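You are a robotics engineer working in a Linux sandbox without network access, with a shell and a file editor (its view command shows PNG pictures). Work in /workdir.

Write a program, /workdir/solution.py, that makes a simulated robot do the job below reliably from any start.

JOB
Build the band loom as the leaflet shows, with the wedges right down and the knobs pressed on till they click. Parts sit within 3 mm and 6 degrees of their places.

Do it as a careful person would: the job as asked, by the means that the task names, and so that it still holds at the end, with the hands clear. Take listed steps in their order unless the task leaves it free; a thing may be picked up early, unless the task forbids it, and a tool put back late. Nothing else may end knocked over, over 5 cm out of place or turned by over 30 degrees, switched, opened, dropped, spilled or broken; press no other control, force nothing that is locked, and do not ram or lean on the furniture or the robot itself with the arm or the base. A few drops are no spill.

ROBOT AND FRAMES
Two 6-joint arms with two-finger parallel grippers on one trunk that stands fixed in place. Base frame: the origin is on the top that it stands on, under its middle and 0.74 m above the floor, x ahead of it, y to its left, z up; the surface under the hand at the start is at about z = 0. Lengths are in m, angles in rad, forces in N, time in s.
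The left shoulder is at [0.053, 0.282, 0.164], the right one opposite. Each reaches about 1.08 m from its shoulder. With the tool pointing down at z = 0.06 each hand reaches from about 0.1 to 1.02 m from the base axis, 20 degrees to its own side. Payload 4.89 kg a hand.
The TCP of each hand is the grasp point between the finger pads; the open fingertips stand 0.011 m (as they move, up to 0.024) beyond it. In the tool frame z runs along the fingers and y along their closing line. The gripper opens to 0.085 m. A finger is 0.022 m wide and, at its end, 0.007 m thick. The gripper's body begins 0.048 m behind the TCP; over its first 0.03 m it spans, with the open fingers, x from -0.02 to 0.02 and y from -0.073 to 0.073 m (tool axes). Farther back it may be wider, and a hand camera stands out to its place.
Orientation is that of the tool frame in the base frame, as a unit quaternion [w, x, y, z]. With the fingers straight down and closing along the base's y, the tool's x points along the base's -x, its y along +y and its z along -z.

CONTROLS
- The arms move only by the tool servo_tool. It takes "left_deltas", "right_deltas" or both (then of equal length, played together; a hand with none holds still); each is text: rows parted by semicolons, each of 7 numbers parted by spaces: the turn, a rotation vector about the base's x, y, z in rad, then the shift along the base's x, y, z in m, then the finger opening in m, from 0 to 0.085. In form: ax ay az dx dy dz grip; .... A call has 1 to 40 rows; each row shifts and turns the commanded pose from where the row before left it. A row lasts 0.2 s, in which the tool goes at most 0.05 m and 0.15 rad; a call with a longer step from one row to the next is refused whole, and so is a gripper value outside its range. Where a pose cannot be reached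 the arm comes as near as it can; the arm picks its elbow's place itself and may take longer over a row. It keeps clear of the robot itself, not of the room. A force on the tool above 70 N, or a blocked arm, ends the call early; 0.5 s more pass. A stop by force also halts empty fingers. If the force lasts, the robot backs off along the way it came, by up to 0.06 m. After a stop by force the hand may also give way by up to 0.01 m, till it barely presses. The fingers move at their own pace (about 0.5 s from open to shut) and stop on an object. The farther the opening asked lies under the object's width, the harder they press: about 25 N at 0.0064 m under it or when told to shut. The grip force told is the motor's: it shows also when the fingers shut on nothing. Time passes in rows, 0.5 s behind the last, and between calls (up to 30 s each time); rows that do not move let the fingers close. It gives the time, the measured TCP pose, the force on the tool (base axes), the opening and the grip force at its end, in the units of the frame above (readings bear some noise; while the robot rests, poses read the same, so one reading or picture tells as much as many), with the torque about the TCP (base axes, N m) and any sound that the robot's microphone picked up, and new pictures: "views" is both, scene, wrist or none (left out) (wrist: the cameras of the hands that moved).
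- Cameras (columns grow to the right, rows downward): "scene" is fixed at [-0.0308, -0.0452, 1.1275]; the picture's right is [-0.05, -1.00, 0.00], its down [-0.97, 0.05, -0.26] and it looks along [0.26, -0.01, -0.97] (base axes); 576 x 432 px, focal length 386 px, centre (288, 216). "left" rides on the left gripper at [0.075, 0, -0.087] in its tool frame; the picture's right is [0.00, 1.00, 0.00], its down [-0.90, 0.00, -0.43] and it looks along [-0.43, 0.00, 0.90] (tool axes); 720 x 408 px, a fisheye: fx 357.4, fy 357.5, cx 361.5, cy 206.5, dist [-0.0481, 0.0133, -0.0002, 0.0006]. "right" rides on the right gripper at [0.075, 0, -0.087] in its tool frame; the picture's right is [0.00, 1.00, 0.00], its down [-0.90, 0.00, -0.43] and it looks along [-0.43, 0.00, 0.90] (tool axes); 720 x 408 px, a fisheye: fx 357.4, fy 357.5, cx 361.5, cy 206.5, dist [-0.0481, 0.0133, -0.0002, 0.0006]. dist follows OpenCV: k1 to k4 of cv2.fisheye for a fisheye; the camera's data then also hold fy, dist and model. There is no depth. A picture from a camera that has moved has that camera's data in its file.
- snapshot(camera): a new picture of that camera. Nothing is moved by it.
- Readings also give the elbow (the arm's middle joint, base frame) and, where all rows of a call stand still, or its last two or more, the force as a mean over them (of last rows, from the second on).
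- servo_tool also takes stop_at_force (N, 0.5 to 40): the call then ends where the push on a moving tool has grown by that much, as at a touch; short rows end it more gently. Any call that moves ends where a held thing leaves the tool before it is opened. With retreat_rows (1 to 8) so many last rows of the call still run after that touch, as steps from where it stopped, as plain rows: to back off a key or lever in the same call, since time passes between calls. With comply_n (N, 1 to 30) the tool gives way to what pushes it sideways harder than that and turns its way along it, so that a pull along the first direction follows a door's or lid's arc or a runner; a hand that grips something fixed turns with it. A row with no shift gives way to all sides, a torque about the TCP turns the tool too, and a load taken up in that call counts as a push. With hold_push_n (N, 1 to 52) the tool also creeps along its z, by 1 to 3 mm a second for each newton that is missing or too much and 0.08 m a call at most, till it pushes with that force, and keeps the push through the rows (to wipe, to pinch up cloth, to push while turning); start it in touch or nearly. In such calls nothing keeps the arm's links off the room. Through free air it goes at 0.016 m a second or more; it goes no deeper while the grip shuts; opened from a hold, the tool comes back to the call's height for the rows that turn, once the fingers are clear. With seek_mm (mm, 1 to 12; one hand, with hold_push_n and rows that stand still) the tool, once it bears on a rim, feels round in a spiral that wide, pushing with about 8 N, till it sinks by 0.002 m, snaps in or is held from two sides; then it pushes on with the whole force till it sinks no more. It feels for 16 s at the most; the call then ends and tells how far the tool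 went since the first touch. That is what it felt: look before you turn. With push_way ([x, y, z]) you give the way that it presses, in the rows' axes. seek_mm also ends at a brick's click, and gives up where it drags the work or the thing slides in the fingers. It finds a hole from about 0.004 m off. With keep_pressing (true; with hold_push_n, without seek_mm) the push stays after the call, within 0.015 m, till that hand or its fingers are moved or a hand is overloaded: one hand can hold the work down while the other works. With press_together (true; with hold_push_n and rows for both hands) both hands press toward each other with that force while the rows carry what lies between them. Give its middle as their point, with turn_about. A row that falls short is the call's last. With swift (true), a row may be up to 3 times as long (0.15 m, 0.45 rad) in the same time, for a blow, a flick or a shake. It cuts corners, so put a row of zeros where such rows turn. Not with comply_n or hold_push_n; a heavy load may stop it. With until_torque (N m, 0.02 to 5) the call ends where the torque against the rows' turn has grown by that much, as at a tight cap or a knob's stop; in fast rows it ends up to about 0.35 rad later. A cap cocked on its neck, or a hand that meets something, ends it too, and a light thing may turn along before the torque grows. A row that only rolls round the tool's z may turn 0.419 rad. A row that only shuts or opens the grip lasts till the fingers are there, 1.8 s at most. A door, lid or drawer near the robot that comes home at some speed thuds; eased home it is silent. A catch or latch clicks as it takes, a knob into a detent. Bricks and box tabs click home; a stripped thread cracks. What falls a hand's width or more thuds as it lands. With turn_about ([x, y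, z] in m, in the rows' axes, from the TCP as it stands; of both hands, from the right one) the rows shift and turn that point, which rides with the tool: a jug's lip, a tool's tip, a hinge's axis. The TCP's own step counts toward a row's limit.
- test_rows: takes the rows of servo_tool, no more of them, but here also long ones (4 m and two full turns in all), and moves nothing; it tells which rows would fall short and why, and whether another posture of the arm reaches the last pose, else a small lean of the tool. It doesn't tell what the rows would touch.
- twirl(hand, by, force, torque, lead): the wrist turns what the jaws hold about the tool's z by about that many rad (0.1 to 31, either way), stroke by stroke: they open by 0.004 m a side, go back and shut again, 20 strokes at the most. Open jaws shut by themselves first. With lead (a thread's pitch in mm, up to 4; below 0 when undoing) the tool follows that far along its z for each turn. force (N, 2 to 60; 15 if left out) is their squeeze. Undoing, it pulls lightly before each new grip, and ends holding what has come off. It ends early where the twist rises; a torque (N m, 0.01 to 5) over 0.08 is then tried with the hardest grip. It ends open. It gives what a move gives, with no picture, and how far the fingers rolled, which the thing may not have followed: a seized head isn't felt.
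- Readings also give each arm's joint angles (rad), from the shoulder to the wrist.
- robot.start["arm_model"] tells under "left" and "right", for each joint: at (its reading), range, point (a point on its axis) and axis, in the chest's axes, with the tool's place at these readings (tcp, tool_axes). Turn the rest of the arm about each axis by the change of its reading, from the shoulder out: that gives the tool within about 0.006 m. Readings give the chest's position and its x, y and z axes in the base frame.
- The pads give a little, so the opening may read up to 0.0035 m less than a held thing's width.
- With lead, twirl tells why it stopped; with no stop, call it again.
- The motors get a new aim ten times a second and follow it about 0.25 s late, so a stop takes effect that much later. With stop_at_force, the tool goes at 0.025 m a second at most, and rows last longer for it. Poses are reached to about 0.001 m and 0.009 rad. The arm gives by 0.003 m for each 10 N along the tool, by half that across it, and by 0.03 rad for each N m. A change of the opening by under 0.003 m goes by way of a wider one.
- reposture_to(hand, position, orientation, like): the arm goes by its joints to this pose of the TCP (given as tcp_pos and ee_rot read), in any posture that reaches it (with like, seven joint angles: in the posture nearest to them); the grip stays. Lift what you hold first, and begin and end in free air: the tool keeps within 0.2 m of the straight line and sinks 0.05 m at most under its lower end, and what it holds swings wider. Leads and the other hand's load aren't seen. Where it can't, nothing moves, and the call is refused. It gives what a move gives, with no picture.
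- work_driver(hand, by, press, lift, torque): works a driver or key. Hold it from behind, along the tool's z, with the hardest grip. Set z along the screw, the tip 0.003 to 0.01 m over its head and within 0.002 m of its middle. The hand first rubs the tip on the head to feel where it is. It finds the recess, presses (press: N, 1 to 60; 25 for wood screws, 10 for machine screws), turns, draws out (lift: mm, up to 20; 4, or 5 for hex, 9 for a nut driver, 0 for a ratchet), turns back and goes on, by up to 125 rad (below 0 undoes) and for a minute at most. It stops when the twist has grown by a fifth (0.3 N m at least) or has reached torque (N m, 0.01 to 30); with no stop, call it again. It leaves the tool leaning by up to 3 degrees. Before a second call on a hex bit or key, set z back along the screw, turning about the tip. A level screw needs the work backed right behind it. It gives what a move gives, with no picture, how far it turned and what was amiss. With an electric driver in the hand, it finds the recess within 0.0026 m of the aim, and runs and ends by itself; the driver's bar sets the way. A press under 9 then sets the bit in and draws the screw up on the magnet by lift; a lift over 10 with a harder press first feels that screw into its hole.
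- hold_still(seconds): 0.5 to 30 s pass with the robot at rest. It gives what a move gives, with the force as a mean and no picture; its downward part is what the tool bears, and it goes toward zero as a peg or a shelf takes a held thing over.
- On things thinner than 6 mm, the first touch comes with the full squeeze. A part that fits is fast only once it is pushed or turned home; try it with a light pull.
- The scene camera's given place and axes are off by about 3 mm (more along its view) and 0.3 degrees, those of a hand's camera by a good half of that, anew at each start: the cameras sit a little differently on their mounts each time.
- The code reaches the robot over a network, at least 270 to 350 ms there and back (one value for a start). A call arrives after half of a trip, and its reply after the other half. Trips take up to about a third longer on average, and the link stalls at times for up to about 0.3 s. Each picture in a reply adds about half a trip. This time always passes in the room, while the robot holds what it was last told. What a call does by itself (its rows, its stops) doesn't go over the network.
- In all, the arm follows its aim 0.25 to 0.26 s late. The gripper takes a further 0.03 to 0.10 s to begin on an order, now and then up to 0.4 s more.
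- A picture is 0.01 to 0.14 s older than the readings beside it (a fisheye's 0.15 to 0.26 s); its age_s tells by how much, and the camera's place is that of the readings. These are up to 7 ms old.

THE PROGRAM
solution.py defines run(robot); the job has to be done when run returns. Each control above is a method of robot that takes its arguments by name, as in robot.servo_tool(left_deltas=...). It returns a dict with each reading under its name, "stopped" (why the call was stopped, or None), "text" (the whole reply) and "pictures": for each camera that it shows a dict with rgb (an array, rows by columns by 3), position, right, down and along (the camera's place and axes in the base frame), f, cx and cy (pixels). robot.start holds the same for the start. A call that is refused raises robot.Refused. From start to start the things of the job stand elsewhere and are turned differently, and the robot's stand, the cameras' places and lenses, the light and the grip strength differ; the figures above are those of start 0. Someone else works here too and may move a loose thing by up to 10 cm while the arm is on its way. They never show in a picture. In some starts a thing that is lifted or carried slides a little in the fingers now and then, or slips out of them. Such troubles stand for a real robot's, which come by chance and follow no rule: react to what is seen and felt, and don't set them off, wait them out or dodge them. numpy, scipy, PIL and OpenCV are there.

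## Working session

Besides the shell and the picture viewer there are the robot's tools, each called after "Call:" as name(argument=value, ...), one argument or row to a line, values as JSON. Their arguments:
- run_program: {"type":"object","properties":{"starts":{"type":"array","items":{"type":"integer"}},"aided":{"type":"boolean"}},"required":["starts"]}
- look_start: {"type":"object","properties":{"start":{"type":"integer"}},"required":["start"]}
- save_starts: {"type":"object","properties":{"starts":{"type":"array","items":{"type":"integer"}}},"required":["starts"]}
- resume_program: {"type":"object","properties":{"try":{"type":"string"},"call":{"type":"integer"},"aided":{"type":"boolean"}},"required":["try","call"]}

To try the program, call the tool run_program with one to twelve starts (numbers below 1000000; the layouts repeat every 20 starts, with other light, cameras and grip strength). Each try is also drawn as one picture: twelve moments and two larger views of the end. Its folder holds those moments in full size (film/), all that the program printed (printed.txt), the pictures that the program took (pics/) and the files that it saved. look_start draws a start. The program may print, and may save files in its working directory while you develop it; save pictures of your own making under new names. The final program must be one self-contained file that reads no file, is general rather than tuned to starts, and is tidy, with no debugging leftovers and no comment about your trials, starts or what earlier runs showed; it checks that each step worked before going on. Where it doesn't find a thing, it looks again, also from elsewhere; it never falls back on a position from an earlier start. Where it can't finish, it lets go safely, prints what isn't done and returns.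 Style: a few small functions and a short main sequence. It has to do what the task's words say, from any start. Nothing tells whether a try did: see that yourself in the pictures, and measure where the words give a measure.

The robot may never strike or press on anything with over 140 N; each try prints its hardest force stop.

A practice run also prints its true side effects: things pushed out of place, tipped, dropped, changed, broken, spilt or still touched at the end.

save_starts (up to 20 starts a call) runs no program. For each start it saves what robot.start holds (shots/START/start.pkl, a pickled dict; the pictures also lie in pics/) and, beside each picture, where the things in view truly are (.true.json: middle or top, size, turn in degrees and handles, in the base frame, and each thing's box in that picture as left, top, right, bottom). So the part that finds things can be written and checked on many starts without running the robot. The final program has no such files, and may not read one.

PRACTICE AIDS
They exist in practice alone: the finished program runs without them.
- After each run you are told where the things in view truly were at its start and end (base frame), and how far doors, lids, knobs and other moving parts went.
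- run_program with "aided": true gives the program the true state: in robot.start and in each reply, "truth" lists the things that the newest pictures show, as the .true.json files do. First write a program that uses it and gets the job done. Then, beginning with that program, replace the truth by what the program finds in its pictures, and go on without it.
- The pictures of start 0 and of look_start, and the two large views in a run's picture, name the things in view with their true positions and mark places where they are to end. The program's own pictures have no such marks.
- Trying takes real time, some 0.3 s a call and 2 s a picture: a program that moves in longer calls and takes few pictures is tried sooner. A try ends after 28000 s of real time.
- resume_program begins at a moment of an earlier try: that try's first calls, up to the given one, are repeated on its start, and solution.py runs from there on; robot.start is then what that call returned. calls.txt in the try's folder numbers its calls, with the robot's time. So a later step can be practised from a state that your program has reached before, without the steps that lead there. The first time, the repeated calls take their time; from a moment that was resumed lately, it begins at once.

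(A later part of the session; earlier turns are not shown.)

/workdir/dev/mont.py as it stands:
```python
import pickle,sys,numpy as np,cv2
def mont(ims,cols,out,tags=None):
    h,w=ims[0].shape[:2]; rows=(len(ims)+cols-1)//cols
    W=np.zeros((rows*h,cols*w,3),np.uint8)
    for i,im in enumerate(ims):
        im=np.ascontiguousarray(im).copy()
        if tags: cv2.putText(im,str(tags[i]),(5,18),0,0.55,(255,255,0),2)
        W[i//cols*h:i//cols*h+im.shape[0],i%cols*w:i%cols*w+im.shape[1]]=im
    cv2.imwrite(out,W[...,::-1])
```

```bash
cd /workdir; ls; ls src dev; wc -l src/*; cat dev/build.sh; cat src/a_geometry.py
```

```text
a.png
b.png
b0.png
b1.png
b2.png
dev
layouts.py
loom.py
m0.png
m1.png
o1.txt
o2.txt
pics
runs
shots
solution.py
src
start0
dev:
__pycache__
build.sh
cal0.pkl
data.py
geo.py
lib0.py
lib1.py
mont.py
shots.py
t_col.py
t_dims.py
t_find.py
t_overlay.py
viz.py

src:
a_geometry.py
b_shapes.py
c_view.py
d_fit.py
e_search.py
   99 src/a_geometry.py
  116 src/b_shapes.py
   84 src/c_view.py
   93 src/d_fit.py
  122 src/e_search.py
  514 total
#!/bin/bash
cd /workdir; cat src/[a-z]_*.py > loom.py
"""Builds the band loom of the leaflet: sides, wedges, beams, knobs, heddle, shuttle.

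The hand cameras find every part by fitting a model of it to their pictures. Each part is then
picked, carried low, looked at again in the hand, set in with a force stop and checked.
Lengths are in m (models in mm), angles in rad unless said otherwise; poses are 4 x 4 matrices.
"""
import itertools
from collections import namedtuple

import cv2
import numpy as np
from scipy.spatial.transform import Rotation

MM = 0.001
DEG = np.pi / 180
RANDOM = np.random.default_rng(0)
inv = np.linalg.inv
norm = np.linalg.norm


class Trouble(Exception):
    """A step didn't work."""


# ---------------------------------------------------------------- geometry

def poses(numbers):
    """Poses from rows of x, y, z, yaw, pitch, roll."""
    numbers = np.asarray(numbers, float)
    rows = numbers.reshape(-1, 6)
    T = np.tile(np.eye(4), (len(rows), 1, 1))
    T[:, :3, :3] = Rotation.from_euler('ZYX', rows[:, 3:]).as_matrix()
    T[:, :3, 3] = rows[:, :3]
    return T.reshape(numbers.shape[:-1] + (4, 4))


def pose(x=0, y=0, z=0, yaw=0, pitch=0, roll=0):
    return poses([x, y, z, yaw, pitch, roll])


def apply(T, points):
    return points @ np.swapaxes(T[..., :3, :3], -1, -2) + T[..., None, :3, 3]


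def moved(T, twist):
    """T turned about its own origin by twist[:3] and shifted by twist[3:], in base axes."""
    result = T.copy()
    result[:3, :3] = Rotation.from_rotvec(twist[:3]).as_matrix() @ T[:3, :3]
    result[:3, 3] += twist[3:]
    return result


def twist_between(A, B):
    return np.r_[Rotation.from_matrix(B[:3, :3] @ A[:3, :3].T).as_rotvec(), B[:3, 3] - A[:3, 3]]


def raised(T, height):
    return pose(z=height) @ T


def heading(T):
    return np.arctan2(T[1, 0], T[0, 0])


def unit(vectors):
    return vectors / np.maximum(norm(vectors, axis=-1, keepdims=True), 1e-12)


def lattice(low, high, step):
    axes = [np.linspace(a, b, int(np.ceil((b - a) / step - 1e-6)) + 1) for a, b in zip(low, high)]
    return np.stack(np.meshgrid(*axes, indexing='ij'), -1).reshape(-1, len(axes))


def inside(points, boxes, margin=0.0):
    """For each point, whether it lies in one of the boxes (low and high corners)."""
    points = points[..., None, :]
    return ((points > boxes[:, 0] - margin) & (points < boxes[:, 1] + margin)).all(-1).any(-1)


def crossed(points, eye, slabs):
    """For each point, whether one of the solids (lows and highs along each axis) hides it from the eye."""
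    rays = (eye - points)[:, None] + 1e-12
    a, b = (slabs[:, 0] - points[:, None]) / rays, (slabs[:, 1] - points[:, None]) / rays
    enter, leave = np.minimum(a, b).max(-1), np.maximum(a, b).min(-1)
    return ((enter < leave) & (leave > 0) & (enter < 1)).any(-1)


def climb(score, starts, spread, rounds=8, tries=24):
    """Improves each start by random steps that shrink; gives the results, best first."""
    best = np.array(starts, float)
    for shrink in 0.68 ** np.arange(rounds):
        steps = RANDOM.normal(size=(len(best), tries, best.shape[1])) * spread * shrink
        steps[:, 0] = 0
        trial = best[:, None] + steps
        scores = score(trial.reshape(-1, best.shape[1])).reshape(len(best), tries)
        best = trial[np.arange(len(best)), scores.argmax(1)]
    return best[np.argsort(-scores.max(1))]
```

```bash
cd /workdir; cat src/b_shapes.py src/c_view.py
```

```text
# ---------------------------------------------------------------- models of the parts

WOOD, BROWN, RED, BLUE, TEAL, PALE, WHITE, TABLE = range(8)
OCTAGON = np.array([[1, 0, 0], [0, 1, 0], [0, 0, 1], [0, 0.707, 0.707], [0, 0.707, -0.707]]).T


def block(x0, x1, y0, y1, z0, z1, colour=WOOD, mirror='xy'):
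    """A box (mm) together with its mirror images."""
    xs = {(x0, x1), (-x1, -x0)} if 'x' in mirror else {(x0, x1)}
    ys = {(y0, y1), (-y1, -y0)} if 'y' in mirror else {(y0, y1)}
    return [(np.array([x, y, (z0, z1)]).T * MM, colour, False) for x in sorted(xs) for y in sorted(ys)]


def rod(x0, x1, radius, colour=WOOD, z=0):
    """A cylinder (mm) along x."""
    return [(np.array([[x0, -radius, z - radius], [x1, radius, z + radius]]) * MM, colour, True)]


def slabs_of(box, is_round=False):
    """A box's, or the cylinder's in it, extent along the axes of OCTAGON."""
    half = (box[1] - box[0]) / 2
    reach = np.r_[half[0], [0.94 * half[1]] * 4] if is_round else half @ np.abs(OCTAGON)
    return box.mean(0) @ OCTAGON + np.outer([-1, 1], reach)


def box_edges(box, solid):
    """Rows of point, direction, outward normal and radius along those edges that are true corners."""
    for along, a, b in itertools.product(range(3), (0, 1), (0, 1)):
        u, v, tangent = np.eye(3)[[(along + 1) % 3, (along + 2) % 3, along]]
        length = (box[1] - box[0]) @ tangent
        count = int(np.ceil(length / (4 * MM))) if length > 2 * MM else 0
        start = box[0] * tangent + box[a] * u + box[b] * v
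        points = start + np.outer((np.arange(count) + 0.5) / max(count, 1) * length, tangent)
        around = np.array([u + v, u - v, -u + v, -u - v])
        filled = inside(points[:, None] + 0.1 * MM * around, solid)
        for point, quadrants in zip(points, filled):
            if quadrants.sum() % 2:
                yield [*point, *tangent, *unit(-(quadrants @ around)), 0]


def rod_edges(box):
    """The same for a cylinder: its rims, and its outlines as points on the axis with a radius."""
    radius, z = box[1, 1], box[:, 2].mean()
    for x in np.arange(box[0, 0] + 2 * MM, box[1, 0], 4 * MM):
        yield from ([x, 0, z, 1, 0, 0, 0, 0, 0, side * radius] for side in (-1, 1))
    for end, turn in itertools.product((0, 1), np.arange(0, 2 * np.pi, 2 * MM / radius)):
        c, s = np.cos(turn), np.sin(turn)
        yield [box[end, 0], radius * c, z + radius * s, 0, -s, c, 2 * end - 1, c, s, 0]


class Shape:
    """A part's model: edges to fit, boxes that hide things, and points in and around it."""

    def __init__(self, *pieces, taper=None, footed=False):
        pieces = sum(pieces, [])
        self.boxes = np.array([box for box, _, _ in pieces])
        self.slabs = np.array([slabs_of(box, is_round) for box, _, is_round in pieces])
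        edges = [rod_edges(box) if is_round else box_edges(box, self.boxes) for box, _, is_round in pieces]
        self.edges = np.unique(np.round([row for rows in edges for row in rows], 6), axis=0)
        if footed:
            self.edges = self.edges[self.edges[:, 2] > 0]  # shadow blurs the edges on the table
        if taper:
            self.edges[:, 0] *= np.interp(self.edges[:, 2] / MM, *taper)
        self.low, self.high = self.boxes[:, 0].min(0), self.boxes[:, 1].max(0)
        self.middle = (self.low + self.high) / 2
        self.hull = np.vstack([lattice(*box, 8 * MM) for box in self.boxes])
        self.colour, self.core = pieces[0][1], {}
        for box, colour, is_round in pieces:
            half = (box[1] - box[0]) / 2
            inset = np.minimum(half, 2 * MM + is_round * half * [0, 0.2, 0.2])
            points = lattice(box[0] + inset, box[1] - inset, 4 * MM)
            self.core[colour] = np.vstack([self.core.get(colour, np.empty((0, 3))), points])
        self.core = {colour: RANDOM.permutation(points)[:90] for colour, points in self.core.items()
                     if colour is not None}
        around = RANDOM.uniform(self.low - 12 * MM, self.high + 12 * MM, (4000, 3))
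        self.halo = around[inside(around, self.boxes, 12 * MM) & ~inside(around, self.boxes, 5 * MM)][:160]


BASE = Shape(block(-65, 65, -70, 70, 19, 32, BROWN), block(-52, 52, -62, 62, 0, 19, BROWN),
             block(65, 78, 19, 49, 19, 32, BROWN), block(89, 98, 19, 49, 19, 32, BROWN),
             block(78, 89, 19, 27, 19, 32, BROWN), block(78, 89, 41, 49, 19, 32, BROWN),
             block(98, 101, 22, 46, 21, 30, BROWN), block(-55, 55, -66, -48, 32, 32.4, RED, 'x'), footed=True)
SIDE = Shape(block(-112, 112, -16, 16, 0, 8), block(-112, 112, -7, 7, 8, 17),
             block(-18, 18, -7, 7, 17, 33.5), block(50, 112, -7, 7, 17, 33.5),
             block(-112, 112, -7, 7, 33.5, 40), block(4.5, 58.5, -7, 7, 40, 66),
             block(58.5, 65.5, -7, 7, 40, 48), block(65.5, 85.25, -7, 7, 40, 66),
             block(85.25, 98.75, -7, 7, 40, 46), block(98.75, 112, -7, 7, 40, 66), footed=True)
WEDGE = Shape(block(-6, 6, -4, 4, 0, 22, RED), block(-9, 9, -4, 4, 22, 78, RED),
              taper=([21.9, 22, 78], [1, 0.97, 1.22]))
BEAM = Shape(rod(-51.5, 51.5, 11.2, PALE), rod(-64, -51.5, 11), rod(51.5, 64, 11), rod(-85.5, -64, 6),
             rod(64, 85.5, 6), rod(85.5, 101, 5, None))
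KNOB = Shape(rod(-8, 8, 19, BLUE), rod(-8, 8, 6, BLUE))
HEDDLE = Shape(block(51.5, 63.5, -7, 7, 0, 84), block(-51.5, 51.5, -6, 6, 70, 84),
               block(-51.5, 51.5, -6, 6, 4, 16), block(63.5, 86, -4, 4, 7, 32),
               block(-51.5, 51.5, -1, 1, 16, 70, None))
SHUTTLE = Shape(rod(-59.5, 59.5, 5.9, TEAL, 5.9), rod(-59.5, 59.5, 5.9, TEAL, 21.3),
                block(-59.5, 59.5, -5.8, 5.8, 6, 21, TEAL), block(59.5, 85, -2.6, 2.6, 2.5, 25, BROWN))
RACK = Shape(block(-95, 95, -52.5, -22.5, 0, 28, WOOD, 'x'), block(65.5, 79.5, -22.5, 52.5, 0, 28, WOOD, 'x'),
             footed=True)
CRADLE = Shape(block(65.5, 79.5, -70, 70, 0, 25), block(-65.5, 65.5, 21, 33, 0, 7), footed=True)
LEAFLET = Shape(block(0, 326, -210, 210, -3, 0, WHITE, ''))


def finger_tip(opening):
    """How far the fingertips stand beyond the TCP."""
    return np.interp(opening, [0.02, 0.04, 0.06, 0.085], [0.0242, 0.0225, 0.0189, 0.0111])


def hand_boxes(opening):
    """The gripper in the tool frame: fingers, links and body."""
    half, tip = opening / 2 / MM, finger_tip(opening) / MM
    pieces = (block(-11, 11, half, half + 7, tip - 38, tip) + block(-11, 11, half, half + 13, tip - 40, tip - 7)
              + block(-15, 15, half, half + 32, tip - 60, tip - 42) + block(-20, 20, -70, 70, -88, tip - 62))
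    return np.array([box for box, _, _ in pieces])


# ---------------------------------------------------------------- pictures

# Hue, its spread (degrees) and the least strength of WOOD, BROWN, RED, BLUE, TEAL and PALE.
HUES = [(-60, 17, 0.09), (-38, 12, 0.08), (-8, 17, 0.3), (142, 20, 0.13), (182, 18, 0.3), (-80, 17, 0.05)]


def sample(image, pixels):
    """The image at any array of (column, row) places; zero outside it."""
    flat = pixels.reshape(-1, 2).astype(np.float32)
    padded = np.pad(flat, ((0, -len(flat) % 1000 + 1000), (0, 0))).reshape(-1, 1000, 2)
    values = cv2.remap(image, padded, None, cv2.INTER_LINEAR)
    return values.reshape(padded.size // 2, -1)[:len(flat)].reshape(pixels.shape[:-1] + image.shape[2:])


def ramp(value, middle, half_width=None):
    return np.clip(0.5 + (value - middle) / (2 * half_width if half_width else middle), 0, 1)


def camera_pose(picture):
    T = np.eye(4)
    T[:3] = np.column_stack([picture[key] for key in ('right', 'down', 'along', 'position')])
    return T


class View:
    """A hand camera's picture, with where the camera and the fingers were."""

    def __init__(self, picture, tool, opening, correction):
        self.picture, self.tool, self.opening = picture, tool, opening
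        self.fingers = np.array([slabs_of(box + np.array([[-1], [1]]) * MM) for box in hand_boxes(opening)])
        self.camera = camera_pose(picture) @ correction
        self.image = cv2.GaussianBlur(np.log(picture['rgb'].astype(np.float32) + 25), (0, 0), 0.6)

    def project(self, points):
        lens = self.picture
        camera = self.camera.astype(points.dtype)
        x, y, z = np.moveaxis((points - camera[:3, 3]) @ camera[:3, :3], -1, 0)
        radius = np.hypot(x, y) + 1e-9
        angle = np.arctan2(radius, z)
        scale = angle * np.polyval(np.r_[lens['dist'][::-1], 1].astype(points.dtype), angle ** 2) / radius
        return np.stack([lens['cx'] + lens['f'] * x * scale, lens['cy'] + lens['fy'] * y * scale], -1)

    def frames(self, pixels, border=3):
        """Whether the pixels lie in the picture and in the lens's circle."""
        size = np.array(self.image.shape[1::-1])
        within = ((pixels > border) & (pixels < size - 1 - border)).all(-1)
        return within & (norm(pixels - size / 2, axis=-1) < size[0] / 2 - border)

    def sees(self, points, things):
        """Whether the points are in view and hidden neither by the fingers nor by the things."""
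        clear = self.frames(self.project(points))
        near = [(T, shape.slabs) for shape, T in things if norm(T[:2, 3] - points[0, :2]) < 0.3]
        for T, slabs in [(self.tool, self.fingers)] + near:
            local = apply(inv(T), np.vstack([points[clear], self.camera[:3, 3]])) @ OCTAGON
            clear[clear] = ~crossed(local[:-1], local[-1], slabs)
        return clear

    def colours(self):
        """How much each pixel looks like each colour, with the table's grey as the white balance."""
        light = np.log(cv2.GaussianBlur(self.picture['rgb'].astype(np.float32), (0, 0), 0.8) + 10)
        tone = light - light[..., 1:2] * np.float32([1, 0, 1])
        grey = np.float32([0, 0, 0])
        for tolerance in (0.12, 0.05):
            upper = tone[:240, 100:-100].reshape(-1, 3)
            grey = np.median(upper[norm((upper - grey)[:, ::2], axis=1) < tolerance], 0)
        red, bright, blue = np.moveaxis(tone - grey, -1, 0)
        hue, strength = np.arctan2(blue, red) / DEG, np.hypot(red, blue)
        layers = [np.exp(-(((hue - middle + 180) % 360 - 180) / spread) ** 4) * ramp(strength, least)
                  for middle, spread, least in HUES]
        neutral = 1 - ramp(strength, 0.08)
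        white = ramp(bright, 0.15, 0.08)
        layers[PALE] = np.maximum(layers[PALE] * ramp(bright, 0, 0.2), neutral * white)
        return np.dstack(layers + [neutral * white, neutral * (1 - white) * ramp(bright, -1, 0.1)])

    def open_pixels(self):
        """1 where the picture shows something other than the fingers."""
        grid = np.dstack(np.meshgrid(*map(np.arange, self.image.shape[1::-1])))
        mask = self.frames(grid).astype(np.float32)
        for box in hand_boxes(self.opening):
            outline = self.project(apply(self.tool, lattice(box[0] - 2 * MM, box[1] + 2 * MM, 10 * MM)))
            cv2.fillConvexPoly(mask, cv2.convexHull(outline.astype(np.int32)), 0)
        return mask
```

```bash
cd /workdir; cat src/d_fit.py src/e_search.py
```

```text
# ---------------------------------------------------------------- fitting a model's edges to pictures

STEP = 0.5  # pixels between the samples across an edge
Fit = namedtuple('Fit', 'pose quality count')


def visible_edges(shape, T, view, others):
    """Points on the shape's edges that the view can see, and the edges' directions."""
    points = apply(T, shape.edges[:, :3])
    tangents, outward = shape.edges[:, 3:6] @ T[:3, :3].T, shape.edges[:, 6:9] @ T[:3, :3].T
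    rays = unit(points - view.camera[:3, 3])
    points += shape.edges[:, 9:] * unit(np.cross(tangents, rays))
    seen = view.sees(points + 0.3 * MM * outward, [(shape, T)] + others)
    seen &= np.abs((rays * tangents).sum(1)) < 0.95
    return points[seen], tangents[seen]


def edge_profiles(shape, T, view, others, reach):
    """For each visible edge point: the pixels that it moves across its edge for a twist of the
    shape, and the picture's contrast along that line, up to reach pixels to either side."""
    points, tangents = visible_edges(shape, T, view, others)
    pixels = view.project(points)
    slopes = (view.project(points[:, None] + 1e-5 * np.eye(3)) - pixels[:, None]) / 1e-5
    along = unit(np.einsum('nk,nkp->np', tangents, slopes))
    across = along[:, ::-1] * [1, -1]
    gain = np.einsum('nkp,np->nk', slopes, across)
    offsets = np.arange(-reach - STEP, reach + 1.5 * STEP, STEP)
    line = pixels[:, None] + offsets[:, None] * across[:, None]
    values = sum(sample(view.image, line + k * along[:, None]) for k in (-1.5, 0, 1.5)) / 3
    contrast = norm(values[:, 2:] - values[:, :-2], axis=-1) * view.frames(line[:, 1:-1], 1)
    return np.hstack([np.cross(points - T[:3, 3], gain), gain]), contrast


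def all_profiles(shape, T, views, others, reach):
    found = [edge_profiles(shape, T, view, others, reach) for view in views]
    return np.vstack([rows for rows, _ in found]), np.vstack([contrast for _, contrast in found])


def nearest_edges(contrast, width):
    """The offset (pixels) and weight of the best edge near the middle of each profile."""
    before, here, after = contrast[:, :-2], contrast[:, 1:-1], contrast[:, 2:]
    offsets = (np.arange(here.shape[1]) - (here.shape[1] - 1) / 2) * STEP
    offsets = offsets + STEP * np.clip((after - before) / np.maximum(4 * here - 2 * before - 2 * after, 1e-6), -1, 1)
    weights = ((here >= before) & (here > after)) * here ** 2 / (here ** 2 + 0.05 ** 2)
    best = np.arange(len(here)), (weights * np.exp(-0.5 * (offsets / width) ** 2)).argmax(1)
    return offsets[best], weights[best]


def solve(rows, offsets, weights, prior, width):
    """Robust least squares: the step that moves the edge points by their offsets and stays near the prior."""
    step = np.zeros(rows.shape[1])
    for _ in range(4):
        weighted = rows.T * weights / (1 + ((offsets - rows @ step) / width) ** 2) ** 2
        step = np.linalg.solve(weighted @ rows + np.eye(len(step)), weighted @ offsets + prior)
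    return step


def rough_fit(shape, T, views, others, freedom):
    """Searches the whole range of the freedom for the place where most edges match."""
    reach = 24
    rows, contrast = all_profiles(shape, T, views, others, reach)
    if len(rows) < 10:
        return np.zeros(freedom.shape[1])
    pick = RANDOM.permutation(len(rows))[:400]
    rows, contrast = rows[pick] @ freedom, contrast[pick]
    strength = contrast / (contrast + 0.08)
    strength = cv2.GaussianBlur(strength, (0, 1), 2.5) - cv2.GaussianBlur(strength, (0, 1), 12)

    def score(steps):
        index = np.clip(np.rint((steps @ rows.T + reach) / STEP).astype(int), 0, strength.shape[1] - 1)
        return strength[np.arange(len(rows)), index].mean(1) - 0.002 * (steps ** 2).sum(1)

    starts = RANDOM.normal(size=(600, freedom.shape[1])) * np.linspace(0, 1.3, 600)[:, None]
    return climb(score, starts[np.argsort(-score(starts))[:10]], 0.4, rounds=7, tries=16)[0]


def fit(shape, T, views, others, freedom):
    """The pose near T that matches the views. The columns of freedom are the twists by which it may be off."""
    step = rough_fit(shape, T, views, others, freedom)
    for width in (2.5, 1.5, 1.0):
        rows, contrast = all_profiles(shape, moved(T, freedom @ step), views, others, 5)
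        offsets, weights = nearest_edges(contrast, width)
        change = solve(rows @ freedom, offsets, weights / 4, -step, width)
        step = step + change
    matched = weights * np.exp(-0.5 * ((offsets - rows @ freedom @ change) / 0.7) ** 2)
    return Fit(moved(T, freedom @ step), matched.sum() / (len(matched) + 10), len(matched))


def freedom_of(turns, shifts, axes=np.eye(4)):
    """Twists of the given sizes (degrees, mm) about and along the axes."""
    return np.kron(np.eye(2), axes[:3, :3]) * np.r_[np.multiply(turns, DEG), np.multiply(shifts, MM)]


# ---------------------------------------------------------------- finding things anywhere on the table

LOW, HIGH = np.array([0.0, -0.92, -0.005]), np.array([0.64, 0.68, 0.095])  # the space that is searched
GOOD_FIT = 0.42


class Volume:
    """For each point over the table, how well all the views agree on each colour there."""

    def __init__(self, views, voxel=5 * MM):
        self.views, self.voxel, self.size = views, voxel, np.rint((HIGH - LOW) / voxel).astype(int) + 1
        self.points = (np.indices(self.size).reshape(3, -1).T * voxel + LOW).astype(np.float32)
        total, count = np.zeros((len(self.points), 8), np.float32), np.zeros(len(self.points), np.float32)
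        for view in views:
            pixels = view.project(self.points)
            seen = np.flatnonzero(sample(view.open_pixels(), pixels) > 0.99)
            layers = np.log(view.colours() + 0.1).astype(np.float32)
            total[seen] += np.hstack([sample(half.copy(), pixels[seen]) for half in np.dsplit(layers, 2)])
            count[seen] += 1
        inner = ((self.points > LOW + voxel / 2) & (self.points < HIGH - voxel / 2)).all(1)
        agreed = np.exp(total.T / np.maximum(count, 1)) - 0.1
        self.values = np.ascontiguousarray(agreed * np.minimum(count / 2, 1) * inner)

    def mean_at(self, colour, T, points):
        scaled = ((T[:, :3] - np.c_[np.zeros((3, 3)), LOW - self.voxel / 2]) / self.voxel).astype(np.float32)
        index = (scaled.reshape(-1, 4) @ np.c_[points, np.ones(len(points))].T.astype(np.float32)).astype(np.int32)
        x, y, z = (np.clip(index[axis::3], 0, self.size[axis] - 1) for axis in range(3))
        return self.values[colour].take((x * self.size[1] + y) * self.size[2] + z).mean(1)

    def erase(self, shape, T):
        """Takes out what a known thing accounts for."""
        corners = apply(T, lattice(shape.low - 5 * MM, shape.high + 5 * MM, 1))
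        near = np.flatnonzero(inside(self.points, np.array([[corners.min(0), corners.max(0)]], np.float32)))
        self.values[:, near[inside(apply(inv(T), self.points[near]), shape.boxes, 4 * MM)]] = 0

    def match(self, shape, T, every=1):
        """For each pose, how well the colours fill the shape and keep out of the space around it."""
        core = [self.mean_at(colour, T, points[::every]) for colour, points in shape.core.items()]
        return (core[0] + np.mean(core, 0)) / 2 - 0.8 * self.mean_at(shape.colour, T, shape.halo[::every])

    def proposals(self, shape, rests, count, tries=12000):
        """Likely poses of the shape: lying as one of the rests (z, pitch, roll) or, with none, in any way."""
        numbers = np.c_[np.zeros((tries, 3)), Rotation.random(tries, RANDOM).as_euler('ZYX')]
        free = np.array([1, 1, 0, 1, 0, 0] if rests else [1] * 6)
        if rests:
            numbers[:, free == 0] = RANDOM.choice(rests, tries)
        anchors = apply(poses(numbers), RANDOM.choice(shape.core[shape.colour], tries)[:, None])[:, 0]
        weights = self.values[shape.colour].astype(float) ** 4 + 1e-12
        if rests:
            weights *= np.abs(self.points[:, 2] - min(np.percentile(anchors[:, 2], 80), 0.08)) < self.voxel
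        cells = self.points[RANDOM.choice(len(weights), tries, p=weights / weights.sum())]
        numbers[:, :3] += (cells - anchors) * free[:3]
        starts = distinct(numbers[np.argsort(-self.match(shape, poses(numbers), 3))], shape, 20 * MM, 30)
        spread = np.array([8 * MM, 8 * MM, 6 * MM, 0.15, 0.2, 0.3]) * free
        best = climb(lambda rows: self.match(shape, poses(rows)), starts, spread, 8, 16 if rests else 40)
        return poses(distinct(best, shape, 10 * MM, count))


def distinct(numbers, shape, apart, count):
    """The first rows of poses that put the shape in different places."""
    marks = apply(poses(numbers[:2000]), np.array([shape.low, shape.high]))
    kept, left = [], np.ones(len(marks), bool)
    while left.any() and len(kept) < count:
        kept.append(left.argmax())
        left &= norm(marks - marks[kept[-1]], axis=-1).max(1) > apart
    return numbers[kept]


def best_fit(shape, candidates, volume, others, freedom):
    """Fits each candidate to the nearest views; gives the one that matches best in edges and colour."""
    fits = []
    for T in candidates:
        nearest = sorted(volume.views, key=lambda view: norm(view.camera[:3, 3] - T[:3, 3]))
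        fits.append(fit(shape, T, nearest[:4], others, freedom))
    match = volume.match(shape, np.array([found.pose for found in fits]))
    best = np.argmax(match + [2 * found.quality for found in fits])
    return fits[best]._replace(quality=fits[best].quality * ramp(match[best], 0.15, 0.1))


def search(shape, rests, volume, others, hints=()):
    """The best fit of the shape at one of the hints or else anywhere in the volume."""
    freedom = freedom_of([0, 0, 3], [4, 4, 0.5]) if rests else freedom_of([5, 5, 5], [3, 3, 3])
    if len(hints):
        found = best_fit(shape, hints, volume, others, freedom)
        if found.quality > GOOD_FIT:
            return found
    candidates = volume.proposals(shape, rests, 4 if rests else 10)
    match = volume.match(shape, candidates)
    candidates = candidates[match >= match[0] - 0.2]
    if shape is BEAM:  # only its edges tell which end has the stub
        candidates = np.concatenate([candidates, candidates @ pose(yaw=np.pi)])
    return best_fit(shape, candidates, volume, others, freedom)


def calibrate(T, views):
    """Corrects where each hand's camera sits, from views (by hand) of the base at about T.
    Gives the base's pose and the corrections."""
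    base_freedom, camera_freedom = freedom_of([0, 0, 3], [5, 5, 0.1]), freedom_of([0.2] * 3, [2] * 3)
    system = []
    for index, seen in enumerate(views.values()):
        for view in seen:
            alone = fit(BASE, T, [view], [], freedom_of([0.5, 0.5, 1], [4, 4, 3]))
            if alone.quality < 0.3:
                continue
            rows, contrast = edge_profiles(BASE, alone.pose, view, [], 3)
            offsets, weights = nearest_edges(contrast, 1.0)
            turn, arm = view.camera[:3, :3], T[:3, 3] - view.camera[:3, 3]
            carried = np.block([[turn, np.zeros((3, 3))], [np.cross(turn.T, arm).T, turn]])
            columns = np.zeros((len(rows), 18))
            columns[:, :6] = rows @ base_freedom
            columns[:, 6 + 6 * index:12 + 6 * index] = -rows @ carried @ camera_freedom
            system.append(np.c_[columns, offsets + rows @ twist_between(T, alone.pose), weights / 4])
    if len(system) < 4:
        raise Trouble('the base was not seen well enough to set the cameras')
    system = np.vstack(system)
    step = np.zeros(18)
    for width in (20, 3, 1):
        step += solve(system[:, :18], system[:, 18] - system[:, :18] @ step, system[:, 19], -step, width)
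    corrections = [moved(np.eye(4), camera_freedom @ step[6 + 6 * index:12 + 6 * index]) for index in range(2)]
    return moved(T, base_freedom @ step[:6]), dict(zip(views, corrections))
```

```bash
cd /workdir; cat dev/lib1.py; cat dev/t_find.py; cat dev/viz.py; cat dev/data.py
```

```text
import numpy as np, pickle
from scipy.spatial.transform import Rotation as Rot
LOG=open('log.txt','w')
def log(*a): print(*a,file=LOG,flush=True)
def pose(x=0,y=0,z=0,yaw=0,pitch=0,roll=0):
    T=np.eye(4); T[:3,:3]=Rot.from_euler('ZYX',[yaw,pitch,roll],degrees=True).as_matrix(); T[:3,3]=[x,y,z]; return T
FL=pose(pitch=180)
def tool(x,y,z,yaw=0,lean=0,tip=0.024):
    "fingertips at xyz"
    return pose(x,y,z,yaw,-lean)@FL@pose(z=-tip)
inv=np.linalg.inv
def up(T,dz): return pose(z=dz)@T
SHOTS=[]
class Arm:
    def __init__(s,robot,name):
        s.r=robot; s.n=name; s.take(robot.start); s.grip=min(0.085,s.width)
    def take(s,d):
        s.d=d; q=d[s.n+'_ee_rot']; s.T=np.eye(4); s.T[:3,:3]=Rot.from_quat([*q[1:],q[0]]).as_matrix(); s.T[:3,3]=d[s.n+'_tcp_pos']
        s.f=np.array(d[s.n+'_ft_force']); s.width=d[s.n+'_width']; s.tq=np.array(d[s.n+'_ft_torque'])
    def rows(s,rows,**k):
        txt='; '.join(' '.join('%.6f'%v for v in r) for r in rows)
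        d=s.r.servo_tool(**{s.n+'_deltas':txt},**k); s.take(d); return d
    def err(s,T): return np.r_[Rot.from_matrix(T[:3,:3]@s.T[:3,:3].T).as_rotvec(),T[:3,3]-s.T[:3,3]]
    def go(s,T,grip=None,step=0.045,fine=0,**k):
        if grip is not None: s.grip=grip
        e=s.err(T)
        n=int(max(1,np.ceil(np.linalg.norm(e[3:])/step),np.ceil(np.linalg.norm(e[:3])/0.14)))
        rows=[[*(e/n),s.grip]]*n
        while len(rows)>40:
            s.rows(rows[:40],**k); rows=rows[40:]
        d=s.rows(rows,**k)
        h=[]
        for i in range(fine):
            e=s.err(T); h.append('%.1f/%.0f'%(np.linalg.norm(e[3:])*1e3,np.linalg.norm(e[:3])*1e3))
            if np.linalg.norm(e[3:])<0.0003 and np.linalg.norm(e[:3])<0.006: break
            s.rows([[*(e*0.8),s.grip]])
        e=s.err(T)
        if fine or np.linalg.norm(e[3:])>0.003 or d['stopped']: log('   go',s.n,h,np.round(e*1000,1),d['stopped'])
        return d
    def via(s,T,h=0.2,**k):
        A=s.T.copy(); B=T.copy(); A[2,3]=max(A[2,3],h); B[2,3]=max(B[2,3],h)
        if A[2,3]>s.T[2,3]: s.go(A)
        g=k.pop('grip',None); s.go(B,grip=g); s.go(T,**k)
    def hand(s,g): s.grip=g; s.rows([[0]*6+[g]])
    def shift(s,v,n,**k): return s.rows([[0,0,0,*(np.array(v)/n),s.grip]]*n,**k)
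    def show(s,tag,F=np.eye(4)):
        tip=inv(F)@s.T@[0,0,0.024,1]
        extra=[l for l in s.d['text'].split('\n') if not any(l.startswith(p) for p in ('t:','left_','right_','chest','left joints','right joints'))]
        log(tag,'tip',np.round(tip[:3]*1000,1),'f',np.round(F[:3,:3].T@s.f,1),'tq',np.round(F[:3,:3].T@s.tq,2),'w',s.width,[e[:70] for e in extra])
    def snap(s,tag):
        d=s.r.snapshot(camera=s.n)
        SHOTS.append(dict(pic=d['pictures'][s.n],T=s.T,tag=tag,hand=s.n,truth=d.get('truth'),width=s.width))
        pickle.dump(SHOTS,open('shots.pkl','wb')); return d.get('truth')
def tell(tr,F,*names):
    for t in tr:
        if any(n in t['name'] for n in names):
            p=(inv(F)@[*t['centre'],1])[:3]*1000
            if np.abs(p[:2]).max()<135: log('     ',t['name'],np.round(p,1),t['yaw'],t['tilt'])
from viz import *
import time
def rack_hints(K):
    P=np.array([T[:3,3] for s,T in K if s is WEDGE]); d=np.linalg.svd(P-P.mean(0))[2][0]; a=np.arctan2(d[1],d[0])
    return [pose(*P.mean(0)[:2],0,a+k)@pose(y=0.0375) for k in (0,np.pi)]
of=lambda K,S:[T for s,T in K if s is S]
no=lambda K:[]
ORDER=[(KNOB,[(8*MM,np.pi/2,0)],2,no),(SHUTTLE,[(0,0,0),(9.5*MM,0,0)],1,no),(WEDGE,[(6*MM,0,0)],4,no),(SIDE,[(0,0,0)],2,no),(RACK,[(0,0,0)],1,rack_hints),(HEDDLE,[(8*MM,0,0)],1,lambda K:[of(K,RACK)[0]@pose(0,0.0325,0.008)]),(BEAM,[(20.5*MM,0,0),(11*MM,0,0)],2,no),(CRADLE,[(0,0,0)],1,lambda K:[pose(*T[:2,3],0,heading(T)) for T in of(K,BEAM)])]
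for i in map(int,sys.argv[1:]):
    S=survey(i); tt=[t for t in map(truth_pose,truths(S)) if t]; V=[view_of(s) for s in S]
    t=time.time(); f=search(BASE,[(0,0,0)],Volume(V,8*MM),[])
    B,corr=calibrate(f.pose,{h:[v for v,s in zip(V,S) if s['hand']==h] for h in('left','right')})
    V=[view_of(s,corr[s['hand']]) for s in S]
    vol=Volume(V); t1=time.time()-t; known=[(BASE,B)]; out=['B %.1f'%(norm(B[:3,3]-of(tt,BASE)[0][:3,3])*1000)]; vol.erase(BASE,B)
    for s,rests,n,h in ORDER:
        for k in range(n):
            f=search(s,rests,vol,known,h(known)); m=vol.match(s,f.pose[None])[0]; known.append((s,f.pose)); vol.erase(s,f.pose)
            c=of(tt,s); e='-'
            if c:
                T=min(c,key=lambda T:norm(T[:3,3]-f.pose[:3,3])); d=norm(T[:3,3]-f.pose[:3,3])*1000
                a=(heading(T)-heading(f.pose))/DEG; p=360 if s in(BASE,BEAM,RACK) else 180; a=0 if s is KNOB else abs((a+p/2)%p-p/2)
                e='' if d<5 and a<(20 if s is WEDGE else 4) else '!!%.0f/%.0f'%(d,a)
            out.append('%s%s %d,%d'%(NAME[id(s)][:2],e,m*100,f.quality*100))
    print(i,' '.join(out),'%.0f %.0fs'%(t1,time.time()-t),flush=True)
import sys,pickle,glob; sys.path[:0]=['/workdir','/workdir/dev']
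from loom import *
from mont import mont
from data import *
import loom
def truth_pose(t):
    n=t['name']; c=np.array(t['centre']); y=t['yaw']*DEG
    M={'loom base':(BASE,0),'loom side':(SIDE,90),'loom wedge':(WEDGE,90),'loom beam':(BEAM,90),'beam knob':(KNOB,0),'heddle':(HEDDLE,0),'stick shuttle':(SHUTTLE,0),'wedge holder':(RACK,90),'beam holder':(CRADLE,90)}
    if n not in M: return None
    s,o=M[n]; y+=o*DEG
    if s is BEAM and np.cos(y)>0: y+=np.pi
    if s is RACK and np.cos(y)<0: y+=np.pi
    T=pose(*c,y,pitch=np.pi/2 if s is KNOB else 0)@pose(*-s.middle)
    if s in (BASE,SIDE,RACK,CRADLE): T[2,3]=0
    return s,T
def view_of(s,corr=np.eye(4)): return View(s['pic'],s['T'],s.get('width',0.085),corr)
def draw(view,things,which=None,zoom=2,crop=None):
    im=cv2.resize(view.picture['rgb'],None,fx=zoom,fy=zoom,interpolation=cv2.INTER_CUBIC); allp=[]
    for k,(s,T) in enumerate(things):
        if which is not None and k not in which: continue
        P,_=visible_edges(s,T,view,things[:k]+things[k+1:])
        px=(view.project(P)+0.5)*zoom-0.5; allp.append(px)
        for p in px: cv2.circle(im,(int(p[0]*8),int(p[1]*8)),6,(0,255,0),-1,cv2.LINE_AA,3)
    if crop and allp and len(np.vstack(allp)):
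        a=np.vstack(allp); c=(a.min(0)+a.max(0))/2; w,h=crop
        x=int(np.clip(c[0]-w/2,0,im.shape[1]-w)); y=int(np.clip(c[1]-h/2,0,im.shape[0]-h)); im=im[y:y+h,x:x+w]
    elif crop: im=im[:crop[1],:crop[0]]
    return im
NAME={id(getattr(loom,n)):n for n in 'BASE SIDE WEDGE BEAM KNOB HEDDLE SHUTTLE RACK CRADLE'.split()}
def load(run):
    S=pickle.load(open(glob.glob('/workdir/runs/%03d_*'%run)[0]+'/shots.pkl','rb'))
    for s in S:
        if 'T' not in s:
            s['T']=np.eye(4); s['T'][:3,:3]=s['R']; s['T'][:3,3]=s['p']
    return S
import pickle,glob,sys
sys.path.insert(0,'/workdir')
def survey(i):
    return pickle.load(open(glob.glob('/workdir/runs/01[34]_start%d/shots.pkl'%i)[0],'rb'))
def truths(S):
    out=[]
    for s in S:
        for t in s['truth'] or []:
            if not any(o['name']==t['name'] and abs(o['centre'][0]-t['centre'][0])+abs(o['centre'][1]-t['centre'][1])<0.004 for o in out): out.append(t)
    return out
```

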